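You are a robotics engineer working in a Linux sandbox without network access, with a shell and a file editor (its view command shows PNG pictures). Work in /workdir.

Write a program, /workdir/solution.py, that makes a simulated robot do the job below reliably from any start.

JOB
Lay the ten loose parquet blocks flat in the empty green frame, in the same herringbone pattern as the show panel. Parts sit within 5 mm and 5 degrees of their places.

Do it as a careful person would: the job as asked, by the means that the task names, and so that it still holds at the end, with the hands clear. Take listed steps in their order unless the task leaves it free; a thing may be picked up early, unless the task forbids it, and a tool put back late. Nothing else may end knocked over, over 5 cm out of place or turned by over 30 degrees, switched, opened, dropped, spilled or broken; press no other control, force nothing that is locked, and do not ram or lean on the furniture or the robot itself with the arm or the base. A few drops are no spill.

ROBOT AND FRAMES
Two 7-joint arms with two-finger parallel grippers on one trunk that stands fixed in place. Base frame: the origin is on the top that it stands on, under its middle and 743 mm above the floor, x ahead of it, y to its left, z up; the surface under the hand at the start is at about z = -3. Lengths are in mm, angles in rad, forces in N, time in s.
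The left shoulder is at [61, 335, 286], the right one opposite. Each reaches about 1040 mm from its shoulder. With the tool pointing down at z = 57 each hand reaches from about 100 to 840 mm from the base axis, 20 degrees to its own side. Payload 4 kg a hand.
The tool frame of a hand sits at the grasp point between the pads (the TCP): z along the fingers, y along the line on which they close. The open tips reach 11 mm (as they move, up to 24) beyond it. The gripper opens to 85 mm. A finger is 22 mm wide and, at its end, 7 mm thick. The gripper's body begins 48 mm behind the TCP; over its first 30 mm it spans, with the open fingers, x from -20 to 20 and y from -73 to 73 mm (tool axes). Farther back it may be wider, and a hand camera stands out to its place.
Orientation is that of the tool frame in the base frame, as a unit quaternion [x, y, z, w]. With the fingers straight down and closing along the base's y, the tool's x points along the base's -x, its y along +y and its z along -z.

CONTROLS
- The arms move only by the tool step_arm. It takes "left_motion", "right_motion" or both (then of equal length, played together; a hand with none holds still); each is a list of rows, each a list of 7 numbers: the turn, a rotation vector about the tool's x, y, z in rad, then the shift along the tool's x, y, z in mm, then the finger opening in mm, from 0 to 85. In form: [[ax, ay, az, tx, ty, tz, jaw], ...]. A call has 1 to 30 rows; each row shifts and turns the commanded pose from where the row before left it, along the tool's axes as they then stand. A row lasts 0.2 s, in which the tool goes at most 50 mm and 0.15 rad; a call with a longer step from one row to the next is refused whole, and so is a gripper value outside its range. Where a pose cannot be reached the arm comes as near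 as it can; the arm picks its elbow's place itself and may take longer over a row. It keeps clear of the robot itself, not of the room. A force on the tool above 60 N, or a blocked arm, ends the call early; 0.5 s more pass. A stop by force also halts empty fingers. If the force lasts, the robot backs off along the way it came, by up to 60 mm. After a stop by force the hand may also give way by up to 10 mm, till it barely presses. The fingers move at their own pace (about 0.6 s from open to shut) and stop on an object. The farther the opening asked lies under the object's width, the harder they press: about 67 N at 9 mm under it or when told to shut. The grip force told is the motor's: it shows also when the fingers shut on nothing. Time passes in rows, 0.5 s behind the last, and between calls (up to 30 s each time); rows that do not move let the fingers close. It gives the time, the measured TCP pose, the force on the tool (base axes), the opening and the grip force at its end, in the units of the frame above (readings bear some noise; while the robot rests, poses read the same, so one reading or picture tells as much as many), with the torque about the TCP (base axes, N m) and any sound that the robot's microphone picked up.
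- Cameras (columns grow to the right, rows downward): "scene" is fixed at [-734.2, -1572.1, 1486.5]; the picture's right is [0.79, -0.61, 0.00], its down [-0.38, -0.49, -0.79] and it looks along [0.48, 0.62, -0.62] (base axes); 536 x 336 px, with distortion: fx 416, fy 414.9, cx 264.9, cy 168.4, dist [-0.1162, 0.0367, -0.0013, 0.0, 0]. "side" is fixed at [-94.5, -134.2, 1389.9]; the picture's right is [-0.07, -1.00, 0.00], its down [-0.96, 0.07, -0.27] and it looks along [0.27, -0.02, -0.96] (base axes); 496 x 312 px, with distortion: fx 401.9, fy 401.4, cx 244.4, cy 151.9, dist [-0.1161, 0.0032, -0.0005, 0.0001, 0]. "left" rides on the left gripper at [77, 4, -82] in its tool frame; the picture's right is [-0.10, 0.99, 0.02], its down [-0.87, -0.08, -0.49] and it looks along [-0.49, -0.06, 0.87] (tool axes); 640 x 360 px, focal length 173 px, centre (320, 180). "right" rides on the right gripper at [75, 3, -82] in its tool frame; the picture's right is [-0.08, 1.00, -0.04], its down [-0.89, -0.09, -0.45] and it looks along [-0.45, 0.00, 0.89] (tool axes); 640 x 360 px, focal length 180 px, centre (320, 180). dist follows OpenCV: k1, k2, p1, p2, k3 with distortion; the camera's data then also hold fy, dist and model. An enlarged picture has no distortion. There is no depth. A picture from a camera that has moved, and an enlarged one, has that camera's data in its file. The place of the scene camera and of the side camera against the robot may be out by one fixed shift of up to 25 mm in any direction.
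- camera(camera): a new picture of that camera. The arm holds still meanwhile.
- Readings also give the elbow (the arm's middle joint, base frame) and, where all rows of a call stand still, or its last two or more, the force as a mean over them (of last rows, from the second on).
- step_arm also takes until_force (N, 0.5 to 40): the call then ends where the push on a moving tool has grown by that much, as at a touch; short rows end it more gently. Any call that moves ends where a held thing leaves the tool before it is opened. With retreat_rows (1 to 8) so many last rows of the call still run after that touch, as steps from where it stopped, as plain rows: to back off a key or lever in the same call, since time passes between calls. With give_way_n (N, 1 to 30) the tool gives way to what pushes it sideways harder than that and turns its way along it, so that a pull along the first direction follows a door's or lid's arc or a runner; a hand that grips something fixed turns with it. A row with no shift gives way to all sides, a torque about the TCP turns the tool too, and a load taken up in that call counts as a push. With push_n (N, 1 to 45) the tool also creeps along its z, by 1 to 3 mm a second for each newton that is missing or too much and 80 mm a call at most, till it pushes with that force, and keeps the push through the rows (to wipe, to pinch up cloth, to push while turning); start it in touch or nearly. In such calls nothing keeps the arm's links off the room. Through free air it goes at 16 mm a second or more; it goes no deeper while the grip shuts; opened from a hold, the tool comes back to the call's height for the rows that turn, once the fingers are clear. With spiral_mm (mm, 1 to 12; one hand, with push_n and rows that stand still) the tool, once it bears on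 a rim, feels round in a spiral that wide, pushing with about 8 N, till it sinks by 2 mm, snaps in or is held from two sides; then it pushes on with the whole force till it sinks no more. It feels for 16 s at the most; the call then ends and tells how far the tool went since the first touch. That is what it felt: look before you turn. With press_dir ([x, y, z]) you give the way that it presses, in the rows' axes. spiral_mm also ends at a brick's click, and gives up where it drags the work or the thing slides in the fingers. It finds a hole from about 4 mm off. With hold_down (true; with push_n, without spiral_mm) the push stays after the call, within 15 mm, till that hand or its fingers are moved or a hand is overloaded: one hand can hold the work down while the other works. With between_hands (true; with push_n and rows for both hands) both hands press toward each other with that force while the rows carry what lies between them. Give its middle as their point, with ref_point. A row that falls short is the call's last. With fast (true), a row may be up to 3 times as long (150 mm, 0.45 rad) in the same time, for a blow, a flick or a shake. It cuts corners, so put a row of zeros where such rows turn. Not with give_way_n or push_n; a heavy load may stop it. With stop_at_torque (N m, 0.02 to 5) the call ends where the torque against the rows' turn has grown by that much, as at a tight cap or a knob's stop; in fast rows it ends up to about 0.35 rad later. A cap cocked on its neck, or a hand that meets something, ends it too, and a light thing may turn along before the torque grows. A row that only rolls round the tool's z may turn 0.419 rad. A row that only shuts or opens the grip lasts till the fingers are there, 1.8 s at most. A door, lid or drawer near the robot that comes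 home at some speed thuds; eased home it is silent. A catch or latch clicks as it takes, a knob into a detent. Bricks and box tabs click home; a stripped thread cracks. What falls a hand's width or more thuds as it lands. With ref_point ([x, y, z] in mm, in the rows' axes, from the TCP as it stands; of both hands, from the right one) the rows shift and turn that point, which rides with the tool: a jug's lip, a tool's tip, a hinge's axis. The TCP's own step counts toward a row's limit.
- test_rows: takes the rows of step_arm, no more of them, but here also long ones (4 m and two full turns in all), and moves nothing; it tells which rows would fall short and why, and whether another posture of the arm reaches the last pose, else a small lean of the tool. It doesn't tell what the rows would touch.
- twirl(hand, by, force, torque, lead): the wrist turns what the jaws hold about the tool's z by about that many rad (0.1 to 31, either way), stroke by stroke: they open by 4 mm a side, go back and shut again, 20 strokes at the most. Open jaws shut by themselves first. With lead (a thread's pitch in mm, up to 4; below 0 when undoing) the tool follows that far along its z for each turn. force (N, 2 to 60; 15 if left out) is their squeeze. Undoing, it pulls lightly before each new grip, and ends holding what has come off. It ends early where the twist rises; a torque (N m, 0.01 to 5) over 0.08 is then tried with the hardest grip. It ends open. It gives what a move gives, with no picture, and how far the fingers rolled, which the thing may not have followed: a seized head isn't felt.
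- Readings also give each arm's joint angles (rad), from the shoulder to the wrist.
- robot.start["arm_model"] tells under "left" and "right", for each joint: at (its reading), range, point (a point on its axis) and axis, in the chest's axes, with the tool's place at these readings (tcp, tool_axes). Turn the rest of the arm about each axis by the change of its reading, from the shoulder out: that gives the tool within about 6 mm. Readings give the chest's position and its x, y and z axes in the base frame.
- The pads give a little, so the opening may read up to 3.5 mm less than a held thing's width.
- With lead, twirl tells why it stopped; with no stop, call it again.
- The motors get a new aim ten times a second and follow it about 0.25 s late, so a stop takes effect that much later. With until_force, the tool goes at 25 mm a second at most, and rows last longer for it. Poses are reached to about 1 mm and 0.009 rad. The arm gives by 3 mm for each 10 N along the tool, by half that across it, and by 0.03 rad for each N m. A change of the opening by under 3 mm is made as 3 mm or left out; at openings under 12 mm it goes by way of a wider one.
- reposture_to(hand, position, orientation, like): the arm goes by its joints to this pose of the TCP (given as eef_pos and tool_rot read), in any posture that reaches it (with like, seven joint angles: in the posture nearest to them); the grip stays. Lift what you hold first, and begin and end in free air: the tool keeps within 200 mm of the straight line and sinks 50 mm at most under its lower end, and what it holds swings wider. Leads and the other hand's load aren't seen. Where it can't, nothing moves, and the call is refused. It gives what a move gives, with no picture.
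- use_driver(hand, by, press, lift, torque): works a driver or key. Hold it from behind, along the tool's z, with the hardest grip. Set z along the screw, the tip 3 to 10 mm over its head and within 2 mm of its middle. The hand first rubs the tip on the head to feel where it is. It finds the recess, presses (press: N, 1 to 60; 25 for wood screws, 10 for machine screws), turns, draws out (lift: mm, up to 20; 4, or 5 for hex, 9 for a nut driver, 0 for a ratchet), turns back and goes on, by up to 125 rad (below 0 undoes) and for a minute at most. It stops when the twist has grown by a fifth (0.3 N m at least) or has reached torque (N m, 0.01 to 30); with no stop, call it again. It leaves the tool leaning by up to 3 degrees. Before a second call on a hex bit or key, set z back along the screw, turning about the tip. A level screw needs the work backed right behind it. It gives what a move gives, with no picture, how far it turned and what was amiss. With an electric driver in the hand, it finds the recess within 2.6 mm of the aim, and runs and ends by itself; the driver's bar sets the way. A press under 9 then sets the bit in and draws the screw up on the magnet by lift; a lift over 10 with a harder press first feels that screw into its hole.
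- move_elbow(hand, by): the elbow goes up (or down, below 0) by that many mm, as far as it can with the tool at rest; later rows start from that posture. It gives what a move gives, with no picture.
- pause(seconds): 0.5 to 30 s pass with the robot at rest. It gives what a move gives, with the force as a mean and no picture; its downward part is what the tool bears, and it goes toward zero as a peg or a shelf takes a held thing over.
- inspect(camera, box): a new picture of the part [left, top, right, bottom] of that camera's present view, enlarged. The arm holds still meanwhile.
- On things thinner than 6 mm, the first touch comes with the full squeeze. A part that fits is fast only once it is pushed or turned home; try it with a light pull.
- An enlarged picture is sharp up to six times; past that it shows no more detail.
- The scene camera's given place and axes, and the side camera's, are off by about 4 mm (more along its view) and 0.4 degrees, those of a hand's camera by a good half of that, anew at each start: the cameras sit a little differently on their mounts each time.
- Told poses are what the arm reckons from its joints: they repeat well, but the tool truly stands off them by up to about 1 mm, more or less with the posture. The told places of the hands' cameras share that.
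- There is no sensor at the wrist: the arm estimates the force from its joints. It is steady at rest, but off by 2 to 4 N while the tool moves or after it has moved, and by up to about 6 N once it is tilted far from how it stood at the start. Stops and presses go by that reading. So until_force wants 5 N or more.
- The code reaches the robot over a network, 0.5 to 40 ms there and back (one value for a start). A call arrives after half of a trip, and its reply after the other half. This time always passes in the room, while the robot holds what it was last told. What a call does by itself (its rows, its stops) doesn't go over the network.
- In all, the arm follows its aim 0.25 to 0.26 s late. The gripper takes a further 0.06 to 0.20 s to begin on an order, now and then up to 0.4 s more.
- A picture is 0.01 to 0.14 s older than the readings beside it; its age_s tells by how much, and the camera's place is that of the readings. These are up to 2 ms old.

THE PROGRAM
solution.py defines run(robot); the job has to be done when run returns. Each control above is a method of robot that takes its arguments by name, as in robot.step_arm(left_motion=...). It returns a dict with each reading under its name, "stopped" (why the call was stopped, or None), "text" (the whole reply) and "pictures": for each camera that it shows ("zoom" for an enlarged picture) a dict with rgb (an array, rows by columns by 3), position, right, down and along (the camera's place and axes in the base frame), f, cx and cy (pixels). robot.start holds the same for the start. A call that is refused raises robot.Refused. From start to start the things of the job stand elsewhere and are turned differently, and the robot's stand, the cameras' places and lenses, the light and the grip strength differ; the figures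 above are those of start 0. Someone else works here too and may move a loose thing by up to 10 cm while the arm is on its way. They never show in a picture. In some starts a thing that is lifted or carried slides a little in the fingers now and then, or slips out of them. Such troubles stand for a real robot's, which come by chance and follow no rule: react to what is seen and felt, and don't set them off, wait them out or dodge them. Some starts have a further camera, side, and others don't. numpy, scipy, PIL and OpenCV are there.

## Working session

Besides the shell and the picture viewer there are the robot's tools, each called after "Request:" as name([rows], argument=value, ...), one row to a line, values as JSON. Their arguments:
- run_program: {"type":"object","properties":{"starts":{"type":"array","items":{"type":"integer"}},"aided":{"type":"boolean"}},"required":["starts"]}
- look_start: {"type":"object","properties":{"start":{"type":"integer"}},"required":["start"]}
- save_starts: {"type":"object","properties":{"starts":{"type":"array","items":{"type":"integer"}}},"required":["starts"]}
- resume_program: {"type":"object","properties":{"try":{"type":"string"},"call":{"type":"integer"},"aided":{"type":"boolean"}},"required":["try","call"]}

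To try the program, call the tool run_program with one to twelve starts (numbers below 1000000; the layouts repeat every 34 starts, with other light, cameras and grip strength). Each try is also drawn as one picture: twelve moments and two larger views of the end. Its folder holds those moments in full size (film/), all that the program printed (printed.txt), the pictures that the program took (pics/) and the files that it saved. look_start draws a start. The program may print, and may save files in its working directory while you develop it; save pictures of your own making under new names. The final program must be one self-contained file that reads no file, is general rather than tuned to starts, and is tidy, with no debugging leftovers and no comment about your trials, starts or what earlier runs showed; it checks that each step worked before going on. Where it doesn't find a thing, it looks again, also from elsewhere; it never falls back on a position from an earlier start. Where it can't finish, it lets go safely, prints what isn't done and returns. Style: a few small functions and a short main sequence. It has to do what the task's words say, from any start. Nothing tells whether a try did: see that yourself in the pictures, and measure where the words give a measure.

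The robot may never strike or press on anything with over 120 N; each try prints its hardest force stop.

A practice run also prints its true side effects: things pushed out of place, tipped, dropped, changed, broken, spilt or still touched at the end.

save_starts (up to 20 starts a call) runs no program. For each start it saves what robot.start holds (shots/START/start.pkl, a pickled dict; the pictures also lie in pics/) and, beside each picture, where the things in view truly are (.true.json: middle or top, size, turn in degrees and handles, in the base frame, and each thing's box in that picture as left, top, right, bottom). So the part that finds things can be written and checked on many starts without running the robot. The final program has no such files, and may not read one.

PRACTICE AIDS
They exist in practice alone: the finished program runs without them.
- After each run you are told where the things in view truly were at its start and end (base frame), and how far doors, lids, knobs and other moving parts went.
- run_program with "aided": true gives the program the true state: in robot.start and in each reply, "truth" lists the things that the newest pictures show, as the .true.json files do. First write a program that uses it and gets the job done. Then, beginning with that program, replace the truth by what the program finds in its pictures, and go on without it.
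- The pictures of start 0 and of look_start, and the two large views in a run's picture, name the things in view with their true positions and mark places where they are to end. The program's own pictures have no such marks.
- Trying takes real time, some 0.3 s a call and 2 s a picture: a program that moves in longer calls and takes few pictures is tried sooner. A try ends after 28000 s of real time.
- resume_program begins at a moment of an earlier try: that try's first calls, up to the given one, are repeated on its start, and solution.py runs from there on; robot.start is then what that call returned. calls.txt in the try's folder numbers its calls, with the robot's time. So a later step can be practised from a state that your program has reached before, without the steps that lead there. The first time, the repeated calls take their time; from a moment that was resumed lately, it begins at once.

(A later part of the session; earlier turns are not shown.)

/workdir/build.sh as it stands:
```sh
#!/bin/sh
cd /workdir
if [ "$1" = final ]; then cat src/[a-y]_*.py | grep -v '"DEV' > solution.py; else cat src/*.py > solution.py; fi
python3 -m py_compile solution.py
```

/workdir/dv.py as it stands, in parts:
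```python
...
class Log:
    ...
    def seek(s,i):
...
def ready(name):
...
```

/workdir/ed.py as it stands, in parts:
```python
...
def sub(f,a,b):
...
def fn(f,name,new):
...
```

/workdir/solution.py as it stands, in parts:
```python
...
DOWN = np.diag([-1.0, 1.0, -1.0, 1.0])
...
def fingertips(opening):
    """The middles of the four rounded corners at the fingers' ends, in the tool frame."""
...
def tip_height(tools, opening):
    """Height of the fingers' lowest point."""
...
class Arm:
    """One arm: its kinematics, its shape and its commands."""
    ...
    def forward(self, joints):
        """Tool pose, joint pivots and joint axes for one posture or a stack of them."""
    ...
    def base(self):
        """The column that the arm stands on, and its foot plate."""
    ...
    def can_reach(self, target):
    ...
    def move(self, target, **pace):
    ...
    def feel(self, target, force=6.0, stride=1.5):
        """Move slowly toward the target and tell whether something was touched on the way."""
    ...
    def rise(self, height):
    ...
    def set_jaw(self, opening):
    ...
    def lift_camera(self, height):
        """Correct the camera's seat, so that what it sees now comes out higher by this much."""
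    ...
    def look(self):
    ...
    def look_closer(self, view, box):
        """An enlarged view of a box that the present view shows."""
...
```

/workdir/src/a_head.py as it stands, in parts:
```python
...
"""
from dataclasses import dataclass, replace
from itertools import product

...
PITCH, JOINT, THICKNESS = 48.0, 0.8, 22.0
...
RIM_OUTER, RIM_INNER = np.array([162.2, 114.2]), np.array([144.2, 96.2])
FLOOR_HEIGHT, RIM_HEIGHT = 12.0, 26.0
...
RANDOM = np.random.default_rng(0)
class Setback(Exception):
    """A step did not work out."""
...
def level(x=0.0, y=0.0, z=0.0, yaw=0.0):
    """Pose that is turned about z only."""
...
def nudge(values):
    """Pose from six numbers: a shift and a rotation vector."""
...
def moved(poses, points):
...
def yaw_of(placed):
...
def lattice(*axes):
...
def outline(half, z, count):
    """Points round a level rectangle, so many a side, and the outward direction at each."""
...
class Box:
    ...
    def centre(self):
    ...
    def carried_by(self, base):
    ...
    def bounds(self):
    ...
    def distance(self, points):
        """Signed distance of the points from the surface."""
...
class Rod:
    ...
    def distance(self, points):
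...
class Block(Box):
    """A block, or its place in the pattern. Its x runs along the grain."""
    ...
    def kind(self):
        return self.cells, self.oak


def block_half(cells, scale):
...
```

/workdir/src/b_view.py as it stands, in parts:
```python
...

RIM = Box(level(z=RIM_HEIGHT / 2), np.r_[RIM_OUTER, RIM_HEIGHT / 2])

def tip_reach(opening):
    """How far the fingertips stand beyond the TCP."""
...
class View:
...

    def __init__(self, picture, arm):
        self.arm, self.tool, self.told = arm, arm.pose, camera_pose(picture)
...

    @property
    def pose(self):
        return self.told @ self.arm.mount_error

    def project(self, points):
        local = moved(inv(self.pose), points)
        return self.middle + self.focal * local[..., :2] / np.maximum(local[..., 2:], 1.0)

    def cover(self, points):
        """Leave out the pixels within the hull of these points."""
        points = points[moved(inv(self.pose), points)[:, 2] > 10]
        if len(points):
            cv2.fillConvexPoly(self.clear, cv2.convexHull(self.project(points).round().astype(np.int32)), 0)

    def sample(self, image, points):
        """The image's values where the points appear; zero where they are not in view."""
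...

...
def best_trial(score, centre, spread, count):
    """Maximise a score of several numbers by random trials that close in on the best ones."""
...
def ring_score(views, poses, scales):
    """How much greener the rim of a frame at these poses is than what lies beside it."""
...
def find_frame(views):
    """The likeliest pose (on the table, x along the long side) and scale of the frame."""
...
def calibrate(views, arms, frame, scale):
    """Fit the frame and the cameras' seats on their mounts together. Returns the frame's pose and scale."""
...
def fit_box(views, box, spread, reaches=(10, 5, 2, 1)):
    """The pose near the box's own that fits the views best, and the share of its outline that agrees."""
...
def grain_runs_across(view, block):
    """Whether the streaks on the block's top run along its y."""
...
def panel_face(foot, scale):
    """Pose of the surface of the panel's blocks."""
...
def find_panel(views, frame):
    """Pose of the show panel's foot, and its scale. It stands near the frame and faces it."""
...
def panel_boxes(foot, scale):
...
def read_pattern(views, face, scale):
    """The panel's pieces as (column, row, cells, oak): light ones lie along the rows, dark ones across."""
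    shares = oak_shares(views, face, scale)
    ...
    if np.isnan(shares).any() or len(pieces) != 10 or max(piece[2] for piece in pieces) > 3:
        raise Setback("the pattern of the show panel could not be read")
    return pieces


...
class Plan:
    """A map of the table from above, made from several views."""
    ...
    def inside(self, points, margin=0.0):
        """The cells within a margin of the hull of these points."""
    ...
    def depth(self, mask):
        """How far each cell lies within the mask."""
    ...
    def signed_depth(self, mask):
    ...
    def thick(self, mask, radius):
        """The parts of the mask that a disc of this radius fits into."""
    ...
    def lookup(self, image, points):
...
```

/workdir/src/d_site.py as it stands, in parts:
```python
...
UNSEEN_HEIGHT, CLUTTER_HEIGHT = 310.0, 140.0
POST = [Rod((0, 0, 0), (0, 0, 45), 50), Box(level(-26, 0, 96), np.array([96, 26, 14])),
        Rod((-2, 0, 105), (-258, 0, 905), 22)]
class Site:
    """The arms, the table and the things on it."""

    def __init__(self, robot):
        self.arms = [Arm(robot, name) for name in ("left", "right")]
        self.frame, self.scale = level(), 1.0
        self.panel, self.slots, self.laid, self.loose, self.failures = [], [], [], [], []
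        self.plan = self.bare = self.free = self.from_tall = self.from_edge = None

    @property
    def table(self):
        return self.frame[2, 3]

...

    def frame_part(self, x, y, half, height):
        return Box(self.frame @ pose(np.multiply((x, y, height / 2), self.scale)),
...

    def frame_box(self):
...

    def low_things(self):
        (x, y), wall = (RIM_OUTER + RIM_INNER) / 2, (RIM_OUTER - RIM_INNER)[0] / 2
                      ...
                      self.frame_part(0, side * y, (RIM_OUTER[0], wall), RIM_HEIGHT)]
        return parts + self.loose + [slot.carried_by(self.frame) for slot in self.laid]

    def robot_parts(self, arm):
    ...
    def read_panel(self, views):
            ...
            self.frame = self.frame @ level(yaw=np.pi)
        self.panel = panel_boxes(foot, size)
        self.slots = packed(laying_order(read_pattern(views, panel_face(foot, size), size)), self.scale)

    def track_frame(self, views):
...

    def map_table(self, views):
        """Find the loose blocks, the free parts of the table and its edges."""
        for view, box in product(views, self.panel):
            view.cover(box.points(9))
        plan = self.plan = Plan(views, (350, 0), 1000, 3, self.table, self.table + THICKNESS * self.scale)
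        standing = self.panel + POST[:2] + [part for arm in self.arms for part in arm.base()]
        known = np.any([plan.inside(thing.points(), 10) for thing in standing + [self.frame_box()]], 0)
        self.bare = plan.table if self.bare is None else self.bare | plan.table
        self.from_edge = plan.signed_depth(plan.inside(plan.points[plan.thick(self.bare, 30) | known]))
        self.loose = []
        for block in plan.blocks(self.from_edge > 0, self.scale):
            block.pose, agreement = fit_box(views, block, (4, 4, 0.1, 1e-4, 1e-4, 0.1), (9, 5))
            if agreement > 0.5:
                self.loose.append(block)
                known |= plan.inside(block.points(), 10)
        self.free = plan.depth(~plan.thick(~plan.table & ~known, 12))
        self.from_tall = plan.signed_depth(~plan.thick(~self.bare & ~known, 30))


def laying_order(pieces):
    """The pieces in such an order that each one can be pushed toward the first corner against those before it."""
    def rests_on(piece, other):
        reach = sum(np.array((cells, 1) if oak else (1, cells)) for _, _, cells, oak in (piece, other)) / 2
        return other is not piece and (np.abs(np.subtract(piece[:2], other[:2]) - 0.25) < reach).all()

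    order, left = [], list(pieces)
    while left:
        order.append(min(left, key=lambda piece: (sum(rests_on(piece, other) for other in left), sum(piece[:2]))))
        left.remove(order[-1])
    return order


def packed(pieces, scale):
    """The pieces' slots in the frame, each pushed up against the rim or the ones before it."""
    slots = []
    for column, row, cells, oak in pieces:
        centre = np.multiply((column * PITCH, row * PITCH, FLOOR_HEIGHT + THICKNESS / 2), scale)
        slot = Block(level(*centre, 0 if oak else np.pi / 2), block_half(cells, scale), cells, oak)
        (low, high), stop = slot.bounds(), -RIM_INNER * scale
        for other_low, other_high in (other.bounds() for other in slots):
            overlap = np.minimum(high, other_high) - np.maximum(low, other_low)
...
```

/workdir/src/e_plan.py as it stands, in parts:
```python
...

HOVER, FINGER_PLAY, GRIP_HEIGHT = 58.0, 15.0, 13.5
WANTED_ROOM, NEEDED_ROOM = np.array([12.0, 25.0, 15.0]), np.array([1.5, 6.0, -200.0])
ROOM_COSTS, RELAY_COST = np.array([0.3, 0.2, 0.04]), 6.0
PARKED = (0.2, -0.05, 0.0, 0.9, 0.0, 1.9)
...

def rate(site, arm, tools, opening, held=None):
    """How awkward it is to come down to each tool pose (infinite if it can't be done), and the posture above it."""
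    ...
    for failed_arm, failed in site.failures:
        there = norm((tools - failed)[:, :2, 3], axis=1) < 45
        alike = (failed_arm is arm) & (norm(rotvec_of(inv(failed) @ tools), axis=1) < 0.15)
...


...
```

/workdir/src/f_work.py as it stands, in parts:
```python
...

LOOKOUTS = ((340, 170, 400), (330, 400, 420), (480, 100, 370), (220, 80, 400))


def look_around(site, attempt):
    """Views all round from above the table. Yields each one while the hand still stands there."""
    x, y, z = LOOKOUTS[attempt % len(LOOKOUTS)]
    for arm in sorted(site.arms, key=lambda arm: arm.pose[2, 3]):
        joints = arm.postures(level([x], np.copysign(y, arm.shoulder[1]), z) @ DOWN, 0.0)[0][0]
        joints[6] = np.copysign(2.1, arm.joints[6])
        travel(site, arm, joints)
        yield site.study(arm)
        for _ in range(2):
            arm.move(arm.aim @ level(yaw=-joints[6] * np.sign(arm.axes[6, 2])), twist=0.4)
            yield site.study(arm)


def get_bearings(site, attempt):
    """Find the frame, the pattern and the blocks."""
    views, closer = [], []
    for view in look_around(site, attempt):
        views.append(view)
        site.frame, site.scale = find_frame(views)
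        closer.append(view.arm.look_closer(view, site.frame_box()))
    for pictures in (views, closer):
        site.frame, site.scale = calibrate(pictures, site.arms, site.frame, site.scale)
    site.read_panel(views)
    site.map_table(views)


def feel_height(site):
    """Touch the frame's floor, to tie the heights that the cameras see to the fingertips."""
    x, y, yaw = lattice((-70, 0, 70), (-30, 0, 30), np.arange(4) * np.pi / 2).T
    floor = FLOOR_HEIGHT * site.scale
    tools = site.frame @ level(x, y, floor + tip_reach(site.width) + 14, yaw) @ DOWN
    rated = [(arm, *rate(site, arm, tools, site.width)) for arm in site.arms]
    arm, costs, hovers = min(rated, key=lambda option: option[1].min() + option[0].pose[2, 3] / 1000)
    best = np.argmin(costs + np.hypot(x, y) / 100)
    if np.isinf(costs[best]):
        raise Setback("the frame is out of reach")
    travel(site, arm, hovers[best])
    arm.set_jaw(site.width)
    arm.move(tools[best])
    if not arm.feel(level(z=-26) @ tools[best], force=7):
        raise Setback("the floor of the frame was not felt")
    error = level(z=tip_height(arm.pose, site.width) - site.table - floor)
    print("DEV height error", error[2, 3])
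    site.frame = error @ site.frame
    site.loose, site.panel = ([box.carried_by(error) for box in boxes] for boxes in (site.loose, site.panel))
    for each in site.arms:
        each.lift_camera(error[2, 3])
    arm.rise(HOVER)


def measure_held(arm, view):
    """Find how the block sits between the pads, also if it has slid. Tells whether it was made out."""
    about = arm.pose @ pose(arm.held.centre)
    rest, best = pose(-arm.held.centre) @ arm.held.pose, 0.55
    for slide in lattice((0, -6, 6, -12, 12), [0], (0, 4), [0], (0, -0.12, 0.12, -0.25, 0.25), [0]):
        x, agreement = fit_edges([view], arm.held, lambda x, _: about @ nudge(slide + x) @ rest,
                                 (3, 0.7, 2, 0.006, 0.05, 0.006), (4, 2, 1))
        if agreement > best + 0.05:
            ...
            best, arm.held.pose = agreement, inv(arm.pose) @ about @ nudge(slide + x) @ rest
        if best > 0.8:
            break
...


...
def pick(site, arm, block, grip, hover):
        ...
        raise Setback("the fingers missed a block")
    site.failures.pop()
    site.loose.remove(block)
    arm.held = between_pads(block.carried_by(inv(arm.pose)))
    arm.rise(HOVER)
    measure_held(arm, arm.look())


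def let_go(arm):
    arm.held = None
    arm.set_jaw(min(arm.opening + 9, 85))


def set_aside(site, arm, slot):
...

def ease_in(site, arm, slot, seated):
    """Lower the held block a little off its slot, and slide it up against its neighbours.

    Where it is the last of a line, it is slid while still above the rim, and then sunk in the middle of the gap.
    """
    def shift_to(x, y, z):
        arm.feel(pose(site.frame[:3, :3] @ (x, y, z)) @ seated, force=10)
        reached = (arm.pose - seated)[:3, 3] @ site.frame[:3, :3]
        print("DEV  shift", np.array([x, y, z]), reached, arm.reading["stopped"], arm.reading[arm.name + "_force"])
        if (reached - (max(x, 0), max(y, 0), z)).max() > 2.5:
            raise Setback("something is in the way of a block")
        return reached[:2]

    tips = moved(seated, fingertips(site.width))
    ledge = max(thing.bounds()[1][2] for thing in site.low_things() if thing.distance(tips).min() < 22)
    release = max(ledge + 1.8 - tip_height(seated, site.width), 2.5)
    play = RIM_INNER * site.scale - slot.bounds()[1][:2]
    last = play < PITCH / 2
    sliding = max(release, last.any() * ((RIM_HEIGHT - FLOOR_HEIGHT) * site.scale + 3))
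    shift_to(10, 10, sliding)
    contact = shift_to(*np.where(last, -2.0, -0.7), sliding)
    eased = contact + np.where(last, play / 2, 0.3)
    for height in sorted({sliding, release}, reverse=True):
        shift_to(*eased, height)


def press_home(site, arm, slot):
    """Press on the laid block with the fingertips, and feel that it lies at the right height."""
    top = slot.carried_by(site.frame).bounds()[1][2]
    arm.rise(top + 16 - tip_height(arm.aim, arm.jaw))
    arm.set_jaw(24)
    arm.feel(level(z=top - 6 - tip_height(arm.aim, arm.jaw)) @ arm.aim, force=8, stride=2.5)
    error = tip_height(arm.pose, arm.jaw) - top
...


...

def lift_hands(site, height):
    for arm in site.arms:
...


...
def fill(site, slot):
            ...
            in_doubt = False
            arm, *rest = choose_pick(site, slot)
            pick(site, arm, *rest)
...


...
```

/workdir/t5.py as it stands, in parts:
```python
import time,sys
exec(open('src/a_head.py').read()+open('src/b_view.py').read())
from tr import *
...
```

```bash
cd /workdir && python3 - <<'E'
from ed import *
sub('a_head.py','from dataclasses','from collections import Counter\nfrom dataclasses')
sub('a_head.py','''        return self.cells, self.oak
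''','''        return self.cells, bool(self.oak)

    @property
    def on_edge(self):
        return self.half[2] > self.half[1]
''')
s=open('src/b_view.py').read()
s+='''def resting_poses(relief, half, x, y, yaw):
    """How a block comes to rest when it is let down at each of these spots. relief tells the heights below."""
    sole = lattice(np.linspace(-1, 1, int(half[0] / 8) + 2), np.linspace(-1, 1, 4), [0]) * (half - 3.5)
    slopes = lattice(*[(0, -5, 5, -10, 10, -16, 16, -24, 24)] * 2) / half[:2]
    slopes = slopes[norm(slopes, axis=1) < 0.8]
    heights = (relief(moved(level(x, y, 0, yaw), sole))[:, None] - slopes @ sole[:, :2].T).max(2)
    along, across = np.arctan(slopes[heights.argmin(1)]).T
    return level(x, y, heights.min(1), yaw) @ pose(rotvec=np.c_[across, -along, 0 * x]) @ level(z=half[2])


def find_stray(views, block, relief, others):
    """The pose, up to a hand's width from its own, of a block that may rest on anything, and how well it agrees."""
    top = lattice(np.linspace(-0.85, 0.85, 2 * block.cells + 1), (-0.6, 0.6), [1]) * block.half
    rim, outward = outline(block.half, block.half[2], 4)
    clues = []
    for view in views:
        wood = view.oak if block.oak else view.wood & ~view.oak
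        fresh = wood & ~np.any([view.hull(other.points()) for other in others if other.oak == block.oak], 0)
        clues.append((view, wood - 0.5 + fresh / 2, np.log(view.rgb.sum(2) + 20)))

    def score(poses):
        total, face, sides = 0, moved(poses, top), [moved(poses, rim + step * outward) for step in (-4, 4)]
        for view, merit, light in clues:
            inner, outer = (view.sample(light, points) for points in sides)
            edges = np.minimum(np.abs(inner - outer) / 0.25, 1) * (inner * outer > 0)
            total += view.sample(merit, face).mean(1) + (edges - view.sample(merit == 1, sides[1]) / 2).mean(1)
        return total

    found = best_trial(lambda x: score(resting_poses(relief, block.half, *x.T)),
                       (*block.centre[:2], 0), (110, 110, np.pi / 2 + 0.1), 24000)[0]
    rest = resting_poses(relief, block.half, *found[:, None])[0]
    found = best_trial(lambda x: score(rest @ nudge(x)), np.zeros(6), (6, 6, 6, 0.2, 0.15, 0.1), 1000)[0]
    return fit_box(views, replace(block, pose=rest @ nudge(found)), ANY_WAY, (6, 3, 2))


'''
open('src/b_view.py','w').write(s)
sub('b_view.py','RIM = Box','ANY_WAY, LYING_FLAT = (5, 5, 5, 0.1, 0.1, 0.1), (5, 5, 1, 1e-4, 1e-4, 0.1)\nRIM = Box')
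fn('b_view.py','cover','''
    def hull(self, points):
        """The pixels within the hull of these points."""
        points, mask = points[moved(inv(self.pose), points)[:, 2] > 10], np.zeros_like(self.clear)
        if len(points):
            cv2.fillConvexPoly(mask, cv2.convexHull(self.project(points).round().astype(np.int32)), 1)
        return mask > 0

    def cover(self, points):
        self.clear[self.hull(points)] = 0
''')
fn('d_site.py','__init__','''
    def __init__(self, robot):
        self.arms = [Arm(robot, name) for name in ("left", "right")]
        self.frame, self.scale = level(), 1.0
        self.panel, self.slots, self.laid, self.loose = [], [], [], []
        self.plan = self.bare = self.free = self.from_tall = self.from_edge = self.unexplained = None
        self.failures, self.doubts = [], []
        self.surveyed = self.height_felt = False
''')
sub('d_site.py','''    def frame_part(''','''    @property
    def open_slots(self):
        return self.slots[len(self.laid):]

    def missing(self):
        """The kinds of the blocks that are still needed, but not known to lie anywhere."""
        return Counter(slot.kind for slot in self.open_slots) - Counter(block.kind for block in self.loose)

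    def on_table(self, block):
        return block.bounds()[1][2] < self.table + THICKNESS * self.scale + 6

    def flat_on_table(self, placed):
        return level(*placed[:2, 3], self.table + THICKNESS * self.scale / 2, yaw_of(placed))

    def frame_part(''')
sub('d_site.py','''        return parts + self.loose + [slot.carried_by(self.frame) for slot in self.laid]
''','''        return parts + self.blocks()
''')
sub('d_site.py','''    def low_things(''','''    def blocks(self):
        return self.loose + [slot.carried_by(self.frame) for slot in self.laid]

    def low_things(''')
fn('d_site.py','map_table','''
    def map_table(self, views):
        """Find the blocks that lie flat on the table, its free parts, its edges and what remains unexplained."""
        plan = self.plan = Plan(views, (350, 0), 1000, 3, self.table, self.table + THICKNESS * self.scale)
        standing = self.panel + POST[:2] + [part for arm in self.arms for part in arm.base()]
        known = np.any([plan.inside(thing.points(), 10) for thing in standing + [self.frame_box()]], 0)
        self.bare = plan.table if self.bare is None else self.bare | plan.table
        self.from_edge = plan.signed_depth(plan.inside(plan.points[plan.thick(self.bare, 30) | known]))
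        fits = [(block, *fit_box(views, block, (4, 4, 0.1, 1e-4, 1e-4, 0.1), (9, 5)))
                for block in plan.blocks(self.from_edge > 0, self.scale)]
        for block, seen, agreement in sorted(fits, key=lambda fit: -fit[2]):
            block.pose = self.flat_on_table(seen)
            room = min(thing.distance(block.points(5)).min() for thing in self.low_things())
            if agreement > 0.75 and room > -4.5 and block.kind in self.missing():
                self.loose.append(block)
        known |= np.any([plan.inside(block.points(), 10) for block in self.loose], 0)
        self.free = plan.depth(~plan.thick(~plan.table & ~known, 12))
        self.from_tall = plan.signed_depth(~plan.thick(~self.bare & ~known, 30))
        wood = plan.solid & ~plan.thick(plan.solid, 40)
        self.unexplained = ndimage.gaussian_filter((self.free == 0) * (self.from_edge > 25) * (1.0 + 3 * wood), 5)

    def find_strays(self, views, spot):
        """Check the blocks about this spot in close views, and seek the missing ones there."""
        self.loose = [block for block in self.loose if norm(block.centre[:2] - spot) > 110
                      or fit_box(views, block, LYING_FLAT, (5, 2))[1] > 0.75]
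        while self.missing():
            relief = np.max([np.where(self.plan.inside(thing.points()), thing.bounds()[1][2], self.table)
                             for thing in self.low_things() + self.panel[:1]], 0)
            guesses = [Block(level(*spot), block_half(cells, self.scale)[axes], cells, oak)
                       for cells, oak in self.missing() for axes in ([0, 1, 2], [0, 2, 1])]
            fits = [(block, *find_stray(views, block, partial(self.plan.lookup, relief), self.blocks()))
                    for block in guesses]
            block, block.pose, agreement = max(fits, key=lambda fit: fit[2])
            print("DEV stray", spot, len(views), [round(fit[2], 2) for fit in fits], block.kind, block.on_edge, block.centre, block.pose[2, :2])
            if agreement < 0.65:
                break
            if self.on_table(block):
                block.pose = self.flat_on_table(block.pose)
            slot = self.open_slots[0]
            if block.kind == slot.kind and slot.carried_by(self.frame).distance(block.points()).max() < 6:
                self.laid.append(slot)
            else:
                self.loose.append(block)
''')
sub('a_head.py','from itertools','from functools import partial\nfrom itertools')
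sub('e_plan.py','np.array([1.5, 6.0, -200.0])','np.array([1.5, 10.0, -200.0])')
sub('e_plan.py','there = norm((tools - failed)[:, :2, 3], axis=1) < 45','there = norm((tools - failed)[:, :3, 3], axis=1) < 45')
fn('e_plan.py','choose_pick','''
def choose_pick(site, blocks, slot):
    """The easiest arm, block, grip and posture above it for filling this slot, or None."""
    grips, grip_costs = grips_on(site, slot)
    best, choice = np.inf, None
    for arm in site.arms:
        onward = np.minimum(laying_costs(site, arm, slot, grips)[0].min(1), RELAY_COST)
        for block in blocks:
            costs, hovers = rate(site, arm, block.pose @ grips, site.width + FINGER_PLAY)
            costs += grip_costs + onward + 0.1 * np.abs(hovers - arm.joints).max(1)
            if costs.min() < best and not block.on_edge:
                best, choice = costs.min(), (arm, block, grips[costs.argmin()], hovers[costs.argmin()])
    return choice


def freeing_shifts(site, block, slot):
    """Level shifts that tip a block off its edge, or take it to where it can be gripped, the best first."""
    if block.on_edge:
        shifts = np.outer((-35, 35), block.pose[:3, 1])
    else:
        turn, length = lattice(np.arange(12) * np.pi / 6 + yaw_of(block.pose), (25, 55)).T
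        shifts = (level(yaw=turn) @ level(length))[:, :3, 3]
    shifts[:, 2] = 0
    things = [thing for thing in site.low_things() + site.panel + site.robot_parts(None) if thing is not block]
    ways = block.points(7) + np.multiply.outer((0, 0.3, 0.6, 1), shifts)[:, :, None]
    room = np.min([thing.distance(ways) for thing in things] + [site.plan.lookup(site.from_edge, ways)], 0)
    overlap = np.maximum(-room - 2, 0).sum(2)
    grips, grip_costs = grips_on(site, slot)
    tools = (pose(shifts)[:, None] @ block.pose @ grips[np.argsort(grip_costs)[:20]]).reshape(-1, 4, 4)
    costs = np.min([rate(site, arm, tools, site.width + FINGER_PLAY)[0].reshape(-1, 20) for arm in site.arms], (0, 2))
    return list(shifts[np.argsort(np.minimum(costs, 20) + overlap.max(0) + RANDOM.uniform(0, 1, len(shifts)))])


def choose_stroke(site, block, slot):
    """The arm, the tool pose level with the block's top, the shift and the posture above it for shoving a block."""
    shifts = freeing_shifts(site, block, slot)
    homeward = (site.frame @ slot.pose - block.pose)[:3, 3] * (1, 1, 0)
    if slot is site.open_slots[0] and norm(homeward) < 25 and not block.on_edge and len(site.failures) < 3:
        shifts.insert(0, homeward * (1 + 2 / norm(homeward)))
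    turn, lean = lattice(np.arange(12) * np.pi / 6, (0, -0.3, 0.3, -0.6, 0.6)).T
    hands = level(yaw=turn) @ pose(rotvec=np.outer(lean, (0, 1, 0))) @ level(z=tip_reach(NARROW)) @ DOWN
    for shift in shifts:
        run_up = shift * block.on_edge * 1.1
        tools = pose((block.pose @ level(z=block.half[2]))[:3, 3] - run_up) @ hands
        options = []
        for arm in site.arms:
            (costs, hovers), (end_costs, _) = (rate(site, arm, pose(way) @ tools, NARROW, ignore=block)
                                               for way in (0 * shift, shift + run_up))
            costs += end_costs + 4 * np.abs(lean)
            options.append((costs.min(), arm, tools[costs.argmin()], shift + run_up, hovers[costs.argmin()]))
        cost, *choice = min(options, key=lambda option: option[0])
        if np.isfinite(cost):
            return choice
    raise Setback("a block is out of reach")
''')
sub('e_plan.py','np.array([0.3, 0.2, 0.04]), 6.0','np.array([0.3, 0.2, 0.04]), 8.0')
sub('e_plan.py','HOVER, FINGER_PLAY, GRIP_HEIGHT = 58.0, 15.0, 13.5','HOVER, FINGER_PLAY, GRIP_HEIGHT, NARROW = 58.0, 15.0, 13.5, 24.0')
sub('e_plan.py','''rate(site, arm, pose(way) @ tools, NARROW, ignore=block)''','''rate(site, arm, pose(way + (0, 0, 16)) @ tools, NARROW)''')
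fn('e_plan.py','rate',open('src/e_plan.py').read().split('def rate')[1].split('\n\n\n')[0].join(['def rate','''


def viewpoints(site, spot):
    """An arm and its postures for looking at a spot of the table from all sides."""
    yaw, x, y = lattice(np.arange(12) * np.pi / 6, *[(0, -0.35, 0.35)] * 2).T
    tools = level(*spot, site.table) @ pose(rotvec=np.c_[x, y, 0 * x]) @ level(z=105, yaw=yaw) @ DOWN
    options = []
    for arm in site.arms:
        costs, hovers = rate(site, arm, tools, arm.opening)
        costs = (costs + 3 * np.hypot(x, y)).reshape(4, -1)
        postures = hovers.reshape(4, -1, 7)[range(4), costs.argmin(1)][costs.min(1) < 7]
        options.append((np.minimum(costs.min(1), 12).sum(), arm, postures[np.argsort(postures[:, 6])]))
    return min(options, key=lambda option: option[0])[1:]''']))

fn('f_work.py','look_around','''
def look_around(site, attempt):
    """Views all round from above the table. Yields each one while the hand still stands there."""
    x, y, z = LOOKOUTS[attempt % len(LOOKOUTS)]
    for arm in sorted(site.arms, key=lambda arm: arm.pose[2, 3]):
        joints = arm.postures(level([x], np.copysign(y, arm.shoulder[1]), z) @ DOWN, 0.0)[0][0]
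        joints[6] = np.copysign(2.1, arm.joints[6])
        travel(site, arm, joints)
        arm.set_jaw(85)
        yield site.study(arm)
        for _ in range(2):
            arm.move(arm.aim @ level(yaw=-joints[6] * np.sign(arm.axes[6, 2])), twist=0.4)
            yield site.study(arm)


def look_at(site, spot):
    """Close views of a spot."""
    arm, postures = viewpoints(site, spot)
    for joints in postures:
        travel(site, arm, joints)
        yield site.study(arm)


def without_panel(site, views):
    for view, box in product(views, site.panel):
        view.cover(box.points(9))
    return views
''')
fn('f_work.py','get_bearings','''
def get_bearings(site, attempt):
    """Find the frame and the panel. The first time, also calibrate the cameras and read the pattern."""
    views, closer = [], []
    for view in look_around(site, attempt):
        views.append(view)
        if not site.slots:
            site.frame, site.scale = find_frame(views)
            closer.append(view.arm.look_closer(view, site.frame_box()))
    if site.slots:
        site.find_frame_again(views)
        site.panel = panel_boxes(*find_panel(views, site.frame))
    else:
        for pictures in (views, closer):
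            site.frame, site.scale = calibrate(pictures, site.arms, site.frame, site.scale)
        site.read_panel(views)
    return views


def find_blocks(site, views):
    """Map the table. Look closely where something went wrong, and wherever a missing block may be."""
    site.loose, visited = [], []
    for _ in range(8):
        site.map_table(without_panel(site, views))
        spots = site.doubts[::-1]
        if site.missing():
            ranks = np.argsort(-site.unexplained, axis=None)[:(site.unexplained > 0.4).sum()]
            spots += list(site.plan.points.reshape(-1, 3)[ranks, :2])
        spot = next((spot for spot in spots if all(norm(spot - other) > 80 for other in visited)), None)
        print("DEV loose", len(site.loose), "laid", len(site.laid), dict(site.missing()), spot)
        if spot is None:
            break
        visited.append(spot)
        close = without_panel(site, list(look_at(site, spot)))
        views += close
        if len(close) > 1:
            site.find_strays(close, spot)
''')
sub('d_site.py','''    def map_table(''','''    def find_frame_again(self, views):
        found = best_trial(lambda x: ring_score(views, self.frame @ level(*x.T), np.full(len(x), self.scale)),
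                           np.zeros(4), (130, 130, 0, 0.8), 20000)[0]
        self.frame = self.frame @ level(*found)
        self.track_frame(views)

    def map_table(''')
sub('f_work.py','(3, 0.7, 2, 0.006, 0.05, 0.006), (4, 2, 1))','(3, 0.7, 2, 0.006, 0.04, 0.006), (4, 2, 1))')
sub('f_work.py','if best > 0.8:','if best > 0.72:')
fn('f_work.py','pick','''
def sight(site, arm, block):
    """Measure the block anew from just above it."""
    view, flat = arm.look(), site.on_table(block)
    seen, agreement = fit_box([view], block, LYING_FLAT if flat else np.divide(ANY_WAY, 4), (7, 4, 2, 1))
    print("DEV pick", arm.name, block.kind, block.centre, (inv(block.pose) @ seen)[:3, 3], round(agreement, 2), arm.pose[2, :2])
    if agreement < (0.7 if flat else 0.55):
        raise Setback("a block is not where it was")
    block.pose = site.flat_on_table(seen) if flat else seen
    arm.lift_camera(0.6 * (block.pose - seen)[2, 3])
    return view


def pick(site, arm, block, grip, hover):
    site.failures.append((arm, block.pose @ grip))
    arm.set_jaw(site.width + FINGER_PLAY)
    travel(site, arm, hover)
    view = sight(site, arm, block)
    tool, above = block.pose @ level(z=(0, 22)) @ grip
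    if block.cells == 1 and grain_runs_across(arm.look_closer(view, block), block):
        block.pose = block.pose @ level(yaw=np.pi / 2)
    if not arm.can_reach(tool):
        raise Setback("a block is out of reach")
    for target in (above, tool):
        if arm.feel(target, force=10, stride=5):
            raise Setback("the fingers met something beside a block")
        print("DEV  still", round(fit_box([arm.look()], block, LYING_FLAT, (3, 2))[1], 2))
        if fit_box([arm.look()], block, LYING_FLAT, (3, 2))[1] < 0.55:
            raise Setback("a block is not where it was")
    arm.set_jaw(site.width - 15)
    if abs(arm.opening - site.width + 1) > 4:
        raise Setback("the fingers missed a block")
    site.failures.pop()
    site.loose.remove(block)
    arm.held = between_pads(block.carried_by(inv(arm.pose)))
    arm.rise(HOVER)
    measure_held(arm, arm.look())


def shove(site, arm, tool, shift, hover):
    """Draw a block along with the fingertips on its top, or tip it over with them beside its upper edge."""
    print("DEV shove", arm.name, tool[:3, 3], shift)
    site.failures.append((arm, tool))
    site.surveyed = False
    arm.set_jaw(NARROW)
    travel(site, arm, hover)
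    if arm.feel(level(z=18) @ tool, force=10, stride=5):
        raise Setback("the fingers met something above a block")
    if arm.feel(level(z=-10) @ tool, force=7):
        arm.rise(-2)
    arm.feel(pose(shift) @ arm.aim, force=20, stride=3)
    arm.rise(HOVER)
    site.doubts.append(arm.pose[:2, 3])
''')
sub('f_work.py','''        print("DEV  still", round(fit_box([arm.look()], block, LYING_FLAT, (3, 2))[1], 2))
        if fit_box([arm.look()], block, LYING_FLAT, (3, 2))[1] < 0.55:
''','''        _, agreement = fit_box([arm.look()], block, LYING_FLAT, (3, 2))
        print("DEV  still", round(agreement, 2))
        if agreement < 0.55:
''')
fn('f_work.py','ease_in','''
def ease_in(site, arm, slot, seated):
    """Lower the held block a little off its slot, and slide it up against its neighbours.

    Where it is the last of a line, it is slid while still above the rim, and then sunk in the middle of the gap.
    """
    def shift_to(offset, height):
        arm.feel(pose(site.frame[:3, :3] @ (*offset, height)) @ seated, force=10)
        reached = (arm.pose - seated)[:3, 3] @ site.frame[:3, :3]
        print("DEV  shift", np.array([*offset, height]), reached, bool(arm.reading["stopped"]), arm.reading[arm.name + "_force"])
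        if (reached - (*np.maximum(offset, 0), height)).max() > 3:
            raise Setback("something is in the way of a block")
        return reached[:2]

    tips = moved(seated, fingertips(site.width))
    ledge = max(thing.bounds()[1][2] for thing in site.low_things() if thing.distance(tips).min() < 25)
    release = max(ledge + 1.8 - tip_height(seated, site.width), 2.5)
    play = RIM_INNER * site.scale - slot.bounds()[1][:2]
    last = play < PITCH / 2
    entry = max(release, last.any() * ((RIM_HEIGHT - FLOOR_HEIGHT) * site.scale + 3))
    offset = shift_to([min(10 + 5 * len(site.failures), 20)] * 2, entry)
    arm.aim = arm.pose
    if last.any():
        offset = shift_to(np.where(last, -2.0, 3.0), entry) + last * play / 2
        shift_to(offset, entry)
        shift_to(offset, release)
    if not last.all():
        contact = shift_to(np.where(last, offset, -0.7), release)
        shift_to(np.where(last, offset, contact + 0.3), release)
''')
sub('f_work.py','    arm.set_jaw(24)\n','    arm.set_jaw(NARROW)\n')
sub('f_work.py','''    measure_held(arm, view)
    seated = site.track_frame([view]) @ slot.pose @ HALF_TURNS[best] @ inv(arm.held.pose)
    site.failures.append((arm, seated))
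    if not arm.can_reach(seated):
''','''    measured = measure_held(arm, view)
    seated = site.track_frame([view]) @ slot.pose @ HALF_TURNS[best] @ inv(arm.held.pose)
    if not (measured and arm.can_reach(seated)):
''')
sub('f_work.py','''    travel(site, arm, hovers[best])
    view = arm.look()
''','''    site.failures.append((arm, site.frame @ slot.pose @ HALF_TURNS[best] @ inv(arm.held.pose)))
    travel(site, arm, hovers[best])
    view = arm.look()
''')
sub('f_work.py','''    site.failures.pop()
    let_go(arm)
    press_home(site, arm, slot)
    site.laid.append(slot)
''','''    let_go(arm)
    press_home(site, arm, slot)
    site.laid.append(slot)
    site.failures, site.doubts = [], []
''')
sub('f_work.py','''    arm.rise(HOVER)


def measure_held''','''    site.height_felt = True
    arm.rise(HOVER)


def measure_held''')
s=open('src/f_work.py').read()
s=s[:s.index('def lift_hands')]+'''def handle_block(site):
    """Clear away a block that lies astray, or else take the next one a step toward its slot."""
    strays = [block for block in site.loose if not site.on_table(block)]
    blocks = sorted(strays, key=lambda block: block.centre[2])[-1:]
    slot = next(slot for slot in site.open_slots if not blocks or slot.kind == blocks[0].kind)
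    blocks = blocks or [block for block in site.loose if block.kind == slot.kind]
    if not blocks:
        raise Setback("no block of the kind that comes next is seen")
    choice = choose_pick(site, blocks, slot)
    if choice is None:
        shove(site, *choose_stroke(site, blocks[RANDOM.integers(len(blocks))], slot))
        return
    pick(site, *choice)
    if strays or not lay(site, choice[0], slot):
        set_aside(site, choice[0], slot)


def lift_hands(site):
    """Raise the hands above the things on the table, without anything that they have caught by mistake."""
    height = site.table + 70 if site.slots else UNSEEN_HEIGHT + 50
    for arm in site.arms:
        if not arm.held and arm.jaw < arm.opening - 3:
            let_go(arm)
        if tip_height(arm.pose, arm.opening) < height:
            arm.rise(height - tip_height(arm.pose, arm.opening))


def survey(site, attempt):
    """Free the hands and see where everything is."""
    lift_hands(site)
    for arm in site.arms:
        if arm.held:
            set_aside(site, arm, next(slot for slot in site.open_slots if slot.kind == arm.held.kind))
    find_blocks(site, get_bearings(site, attempt))
    site.surveyed = True


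def check_pattern(site, attempt):
    """See from above that the frame is full, with light and dark where the panel has them."""
    views = get_bearings(site, attempt)
    surface = site.frame @ level(z=(FLOOR_HEIGHT + THICKNESS) * site.scale)
    if read_pattern(views, surface, site.scale) != site.pattern:
        raise Setback("the pattern in the frame differs from the panel's")


def work(site):
    """Take step after step till the pattern is laid and checked. Returns False if that leads nowhere."""
    steps, setbacks = Counter(), Counter()
    while steps[len(site.laid)] < 24:
        steps[len(site.laid)] += 1
        attempt = setbacks[len(site.laid)]
        try:
            if not site.surveyed:
                survey(site, attempt)
            elif not site.height_felt:
                feel_height(site)
            elif site.open_slots:
                handle_block(site)
            else:
                check_pattern(site, attempt)
                return True
        except Setback as setback:
            print(f"Looking again: {setback}")
            setbacks[len(site.laid)] += 1
            site.surveyed = False
            site.doubts += [arm.pose[:2, 3] for arm in site.arms if site.height_felt and arm.pose[2, 3] < 350]
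    return False


def withdraw(site):
    """Let what is still held down on whatever is below it, and take the hands away."""
    for arm in site.arms:
        with suppress(Setback):
            if arm.held:
                arm.feel(level(z=site.table - arm.pose[2, 3]) @ arm.aim, force=8)
                let_go(arm)
    with suppress(Setback):
        lift_hands(site)


def run(robot):
    site = Site(robot)
    if work(site):
        print("All ten blocks are laid as the panel shows.")
    else:
        withdraw(site)
        print(f"Not done: {len(site.laid)} of the ten blocks are laid, and the pattern is not confirmed.")
'''
open('src/f_work.py','w').write(s)
sub('a_head.py','from dataclasses','from contextlib import suppress\nfrom dataclasses')
sub('d_site.py','''        self.panel = panel_boxes(foot, size)
        self.slots = packed(laying_order(read_pattern(views, panel_face(foot, size), size)), self.scale)
''','''        self.panel, self.pattern = panel_boxes(foot, size), read_pattern(views, panel_face(foot, size), size)
        self.slots = packed(laying_order(self.pattern), self.scale)
''')
sub('d_site.py','self.panel, self.slots, self.laid, self.loose = [], [], [], []','self.panel, self.pattern, self.slots, self.laid, self.loose = [], [], [], [], []')
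sub('b_view.py','"the pattern of the show panel could not be read"','"the pattern could not be read"')
sub('b_view.py',"The panel's pieces as","A pattern's pieces as")
sub('f_work.py','LOOKOUTS = ((340, 170, 400), ','LOOKOUTS = ((340, 170, 400), (340, 200, 400), ')
E
cat > src/z_dev.py <<'E'


import pickle, copy, time as _time
DROP = 0.0
class _Rec:
    def __init__(s, robot):
        s.r = robot; s.start = robot.start; s.Refused = robot.Refused; s.log = [('start', {}, robot.start)]
        s.rng = np.random.default_rng(int(robot.start['pictures']['left']['rgb'].sum())); s.dropped = set()
    def drop(s, kw):
        site = _sites[0]; arm = site.arms[kw['hand'] == 'right']; n = len(site.laid)
        if not arm.held or n in s.dropped or s.rng.random() > DROP: return
        q = np.linspace(arm.joints, kw['like'], 21)[1:]; tools = arm.forward(q)[0]
        near = np.flatnonzero(site.frame_box().distance(tools[:, :3, 3] * (1, 1, 0) + (0, 0, 10)) < 45)
        if not len(near): return
        k = s.rng.choice(near); s.dropped.add(n); j = arm.jaw; tilt = s.rng.normal(0, .07, 2).clip(-.1, .1).tolist()
        s.r.reposture_to(hand=arm.name, position=tools[k, :3, 3].tolist(), orientation=Rotation.from_matrix(tools[k, :3, :3]).as_quat().tolist(), like=q[k].tolist())
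        print('DEV drop', tools[k, :3, 3])
        return s.r.step_arm(**{arm.name + '_motion': [tilt + [0, 0, 0, -5, j], [0] * 6 + [75], [0] * 6 + [75], [0] * 6 + [j]]})
    def __getattr__(s, name):
        def call(**kw):
            try: out = name == 'reposture_to' and s.drop(kw) or getattr(s.r, name)(**kw)
            except s.r.Refused as e:
                s.log.append((name, kw, str(e))); raise
            if name == 'camera':
                S = _sites[0]; B = lambda bs: [tuple(vars(b).values()) for b in bs if b]
                out['state'] = copy.deepcopy(dict(frame=S.frame, scale=S.scale, mounts=[a.mount_error for a in S.arms], held=[B([a.held]) for a in S.arms],
                                    panel=B(S.panel), slots=B(S.slots), laid=len(S.laid), loose=B(S.loose)))
            s.log.append((name, kw, out)); return out
        return call
_run, _lines, _sites, _init = run, [], [], Site.__init__
Site.__init__ = lambda s, r: (_init(s, r), _sites.append(s))[0]
def run(robot):
    global print
    rec = _Rec(robot); real = print
    np.set_printoptions(precision=2, suppress=True, linewidth=200, legacy='1.25')
    def print(*a): _lines.append(f'[{len(rec.log)-1}] ' + ' '.join(str(x) for x in a))
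    try: _run(rec)
    except Exception:
        import traceback; print(traceback.format_exc()); real('CRASH')
    finally:
        print('cpu', round(_time.process_time()))
        for n, k, o in rec.log:
            if isinstance(o, dict):
                for p in o.get('pictures', {}).values(): p['rgb'] = cv2.imencode('.png', p['rgb'])[1]
        pickle.dump(rec.log, open('log.pkl', 'wb')); open('out.txt', 'w').write('\n'.join(_lines) + '\n')
E
cat >> dv.py <<'E'
def restore(G,i):
    s=G.L[i][2]['state'];S=G.site;S.frame,S.scale=s['frame'],s['scale'];S.panel=[Box(*b) for b in s['panel']];S.slots=[Block(*b) for b in s['slots']]
    S.laid=S.slots[:s['laid']];S.loose=[Block(*b) for b in s['loose']]
    for a,m,h in zip(S.arms,s['mounts'],s['held']):a.mount_error=m;a.held=Block(*h[0]) if h else None
    G.seek(i);return S
E
./build.sh; df -h . | tail -1; du -sh runs; python3 -m pyflakes solution.py 2>&1 | head
cat > t21.py <<'E'
exec(open('dv.py').read())
G=ready('010_start21');S=G.site;V=without_panel(S,[G.view(i,True) for i in G.pics[-6:]]);S.laid=S.slots[:9]
t=time.time();S.find_frame_again(V);S.map_table(V);print(time.time()-t,S.frame[:3,3],[b.centre for b in S.loose])
a=S.arms[0]
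for a in S.arms:a.reading=dict(a.reading);a.reading[a.name+'_joint angles']=[*PARKED,0]
c=choose_pick(S,S.loose,S.slots[9]);print(c and c[2],time.time()-t)
print(choose_stroke(S,S.loose[0],S.slots[9]),time.time()-t)
print(viewpoints(S,S.loose[0].centre[:2]))
G=ready('010_start5');S=G.site;V=without_panel(S,[G.view(i,True) for i in G.pics[-6:]]);S.laid=S.slots[:7]
t=time.time();S.map_table(V);print(S.missing());S.find_strays(V,np.array([294,72.]));print(time.time()-t,G.thing('square',G.pics[-1]))
for a in S.arms:a.reading=dict(a.reading);a.reading[a.name+'_joint angles']=[*PARKED,0]
c=choose_pick(S,S.loose[-1:],S.slots[7]);print(c and c[2])
E
python3 t21.py
```

```text
/dev/vda        252G  2.5G   79G   4% /
974M	runs
python3.13: No module named pyflakes
1.3668019771575928 [394.54 291.15  -2.26] [array([619.18,  11.23,   8.41])]
None 2.1105077266693115
[<__main__.Arm object at 0x7f1d47093cb0>, array([[ -0.  ,  -1.  ,   0.  , 619.18],
       [ -0.96,   0.  ,   0.3 ,   4.28],
       [ -0.3 ,   0.  ,  -0.96,  41.55],
       [  0.  ,   0.  ,   0.  ,   1.  ]]), array([-54.31,   8.71,   0.  ]), array([0.64, 1.16, 0.  , 0.54, 0.24, 1.62, 0.92])] 3.16001558303833
(<__main__.Arm object at 0x7f1d47093cb0>, array([[ 0.65,  0.67,  0.  ,  1.48,  0.31,  0.74, -2.43],
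       [ 0.65,  0.67,  0.  ,  1.48,  0.31,  0.74, -0.86],
       [ 0.65,  0.67,  0.  ,  1.48,  0.31,  0.74,  0.72],
       [ 0.52,  0.93,  0.  ,  0.86, -0.  ,  1.35,  1.58]]))
Counter({(1, False): 1})
DEV stray [294.  72.] 6 [np.float64(0.92), np.float64(0.65)] (1, False) False [293.23  66.85  19.73] [-0.15  0.2 ]
3.0191242694854736 {'name': 'square smoked oak block', 'centre': [313.0, 221.0, 14.0], 'size': [49.0, 49.0, 23.0], 'yaw': -49.0, 'tilt': 0, 'foot_top_z': [3.0, 26.0]}
[[ 1.   -0.    0.    0.  ]
 [-0.   -1.    0.    0.  ]
 [ 0.    0.   -1.   23.54]
 [ 0.    0.    0.    1.  ]]
```

```bash
cd /workdir
sed -i 's/^DROP = .*/DROP = 0.5/' src/z_dev.py && ./build.sh
```

```text
(no output)
```

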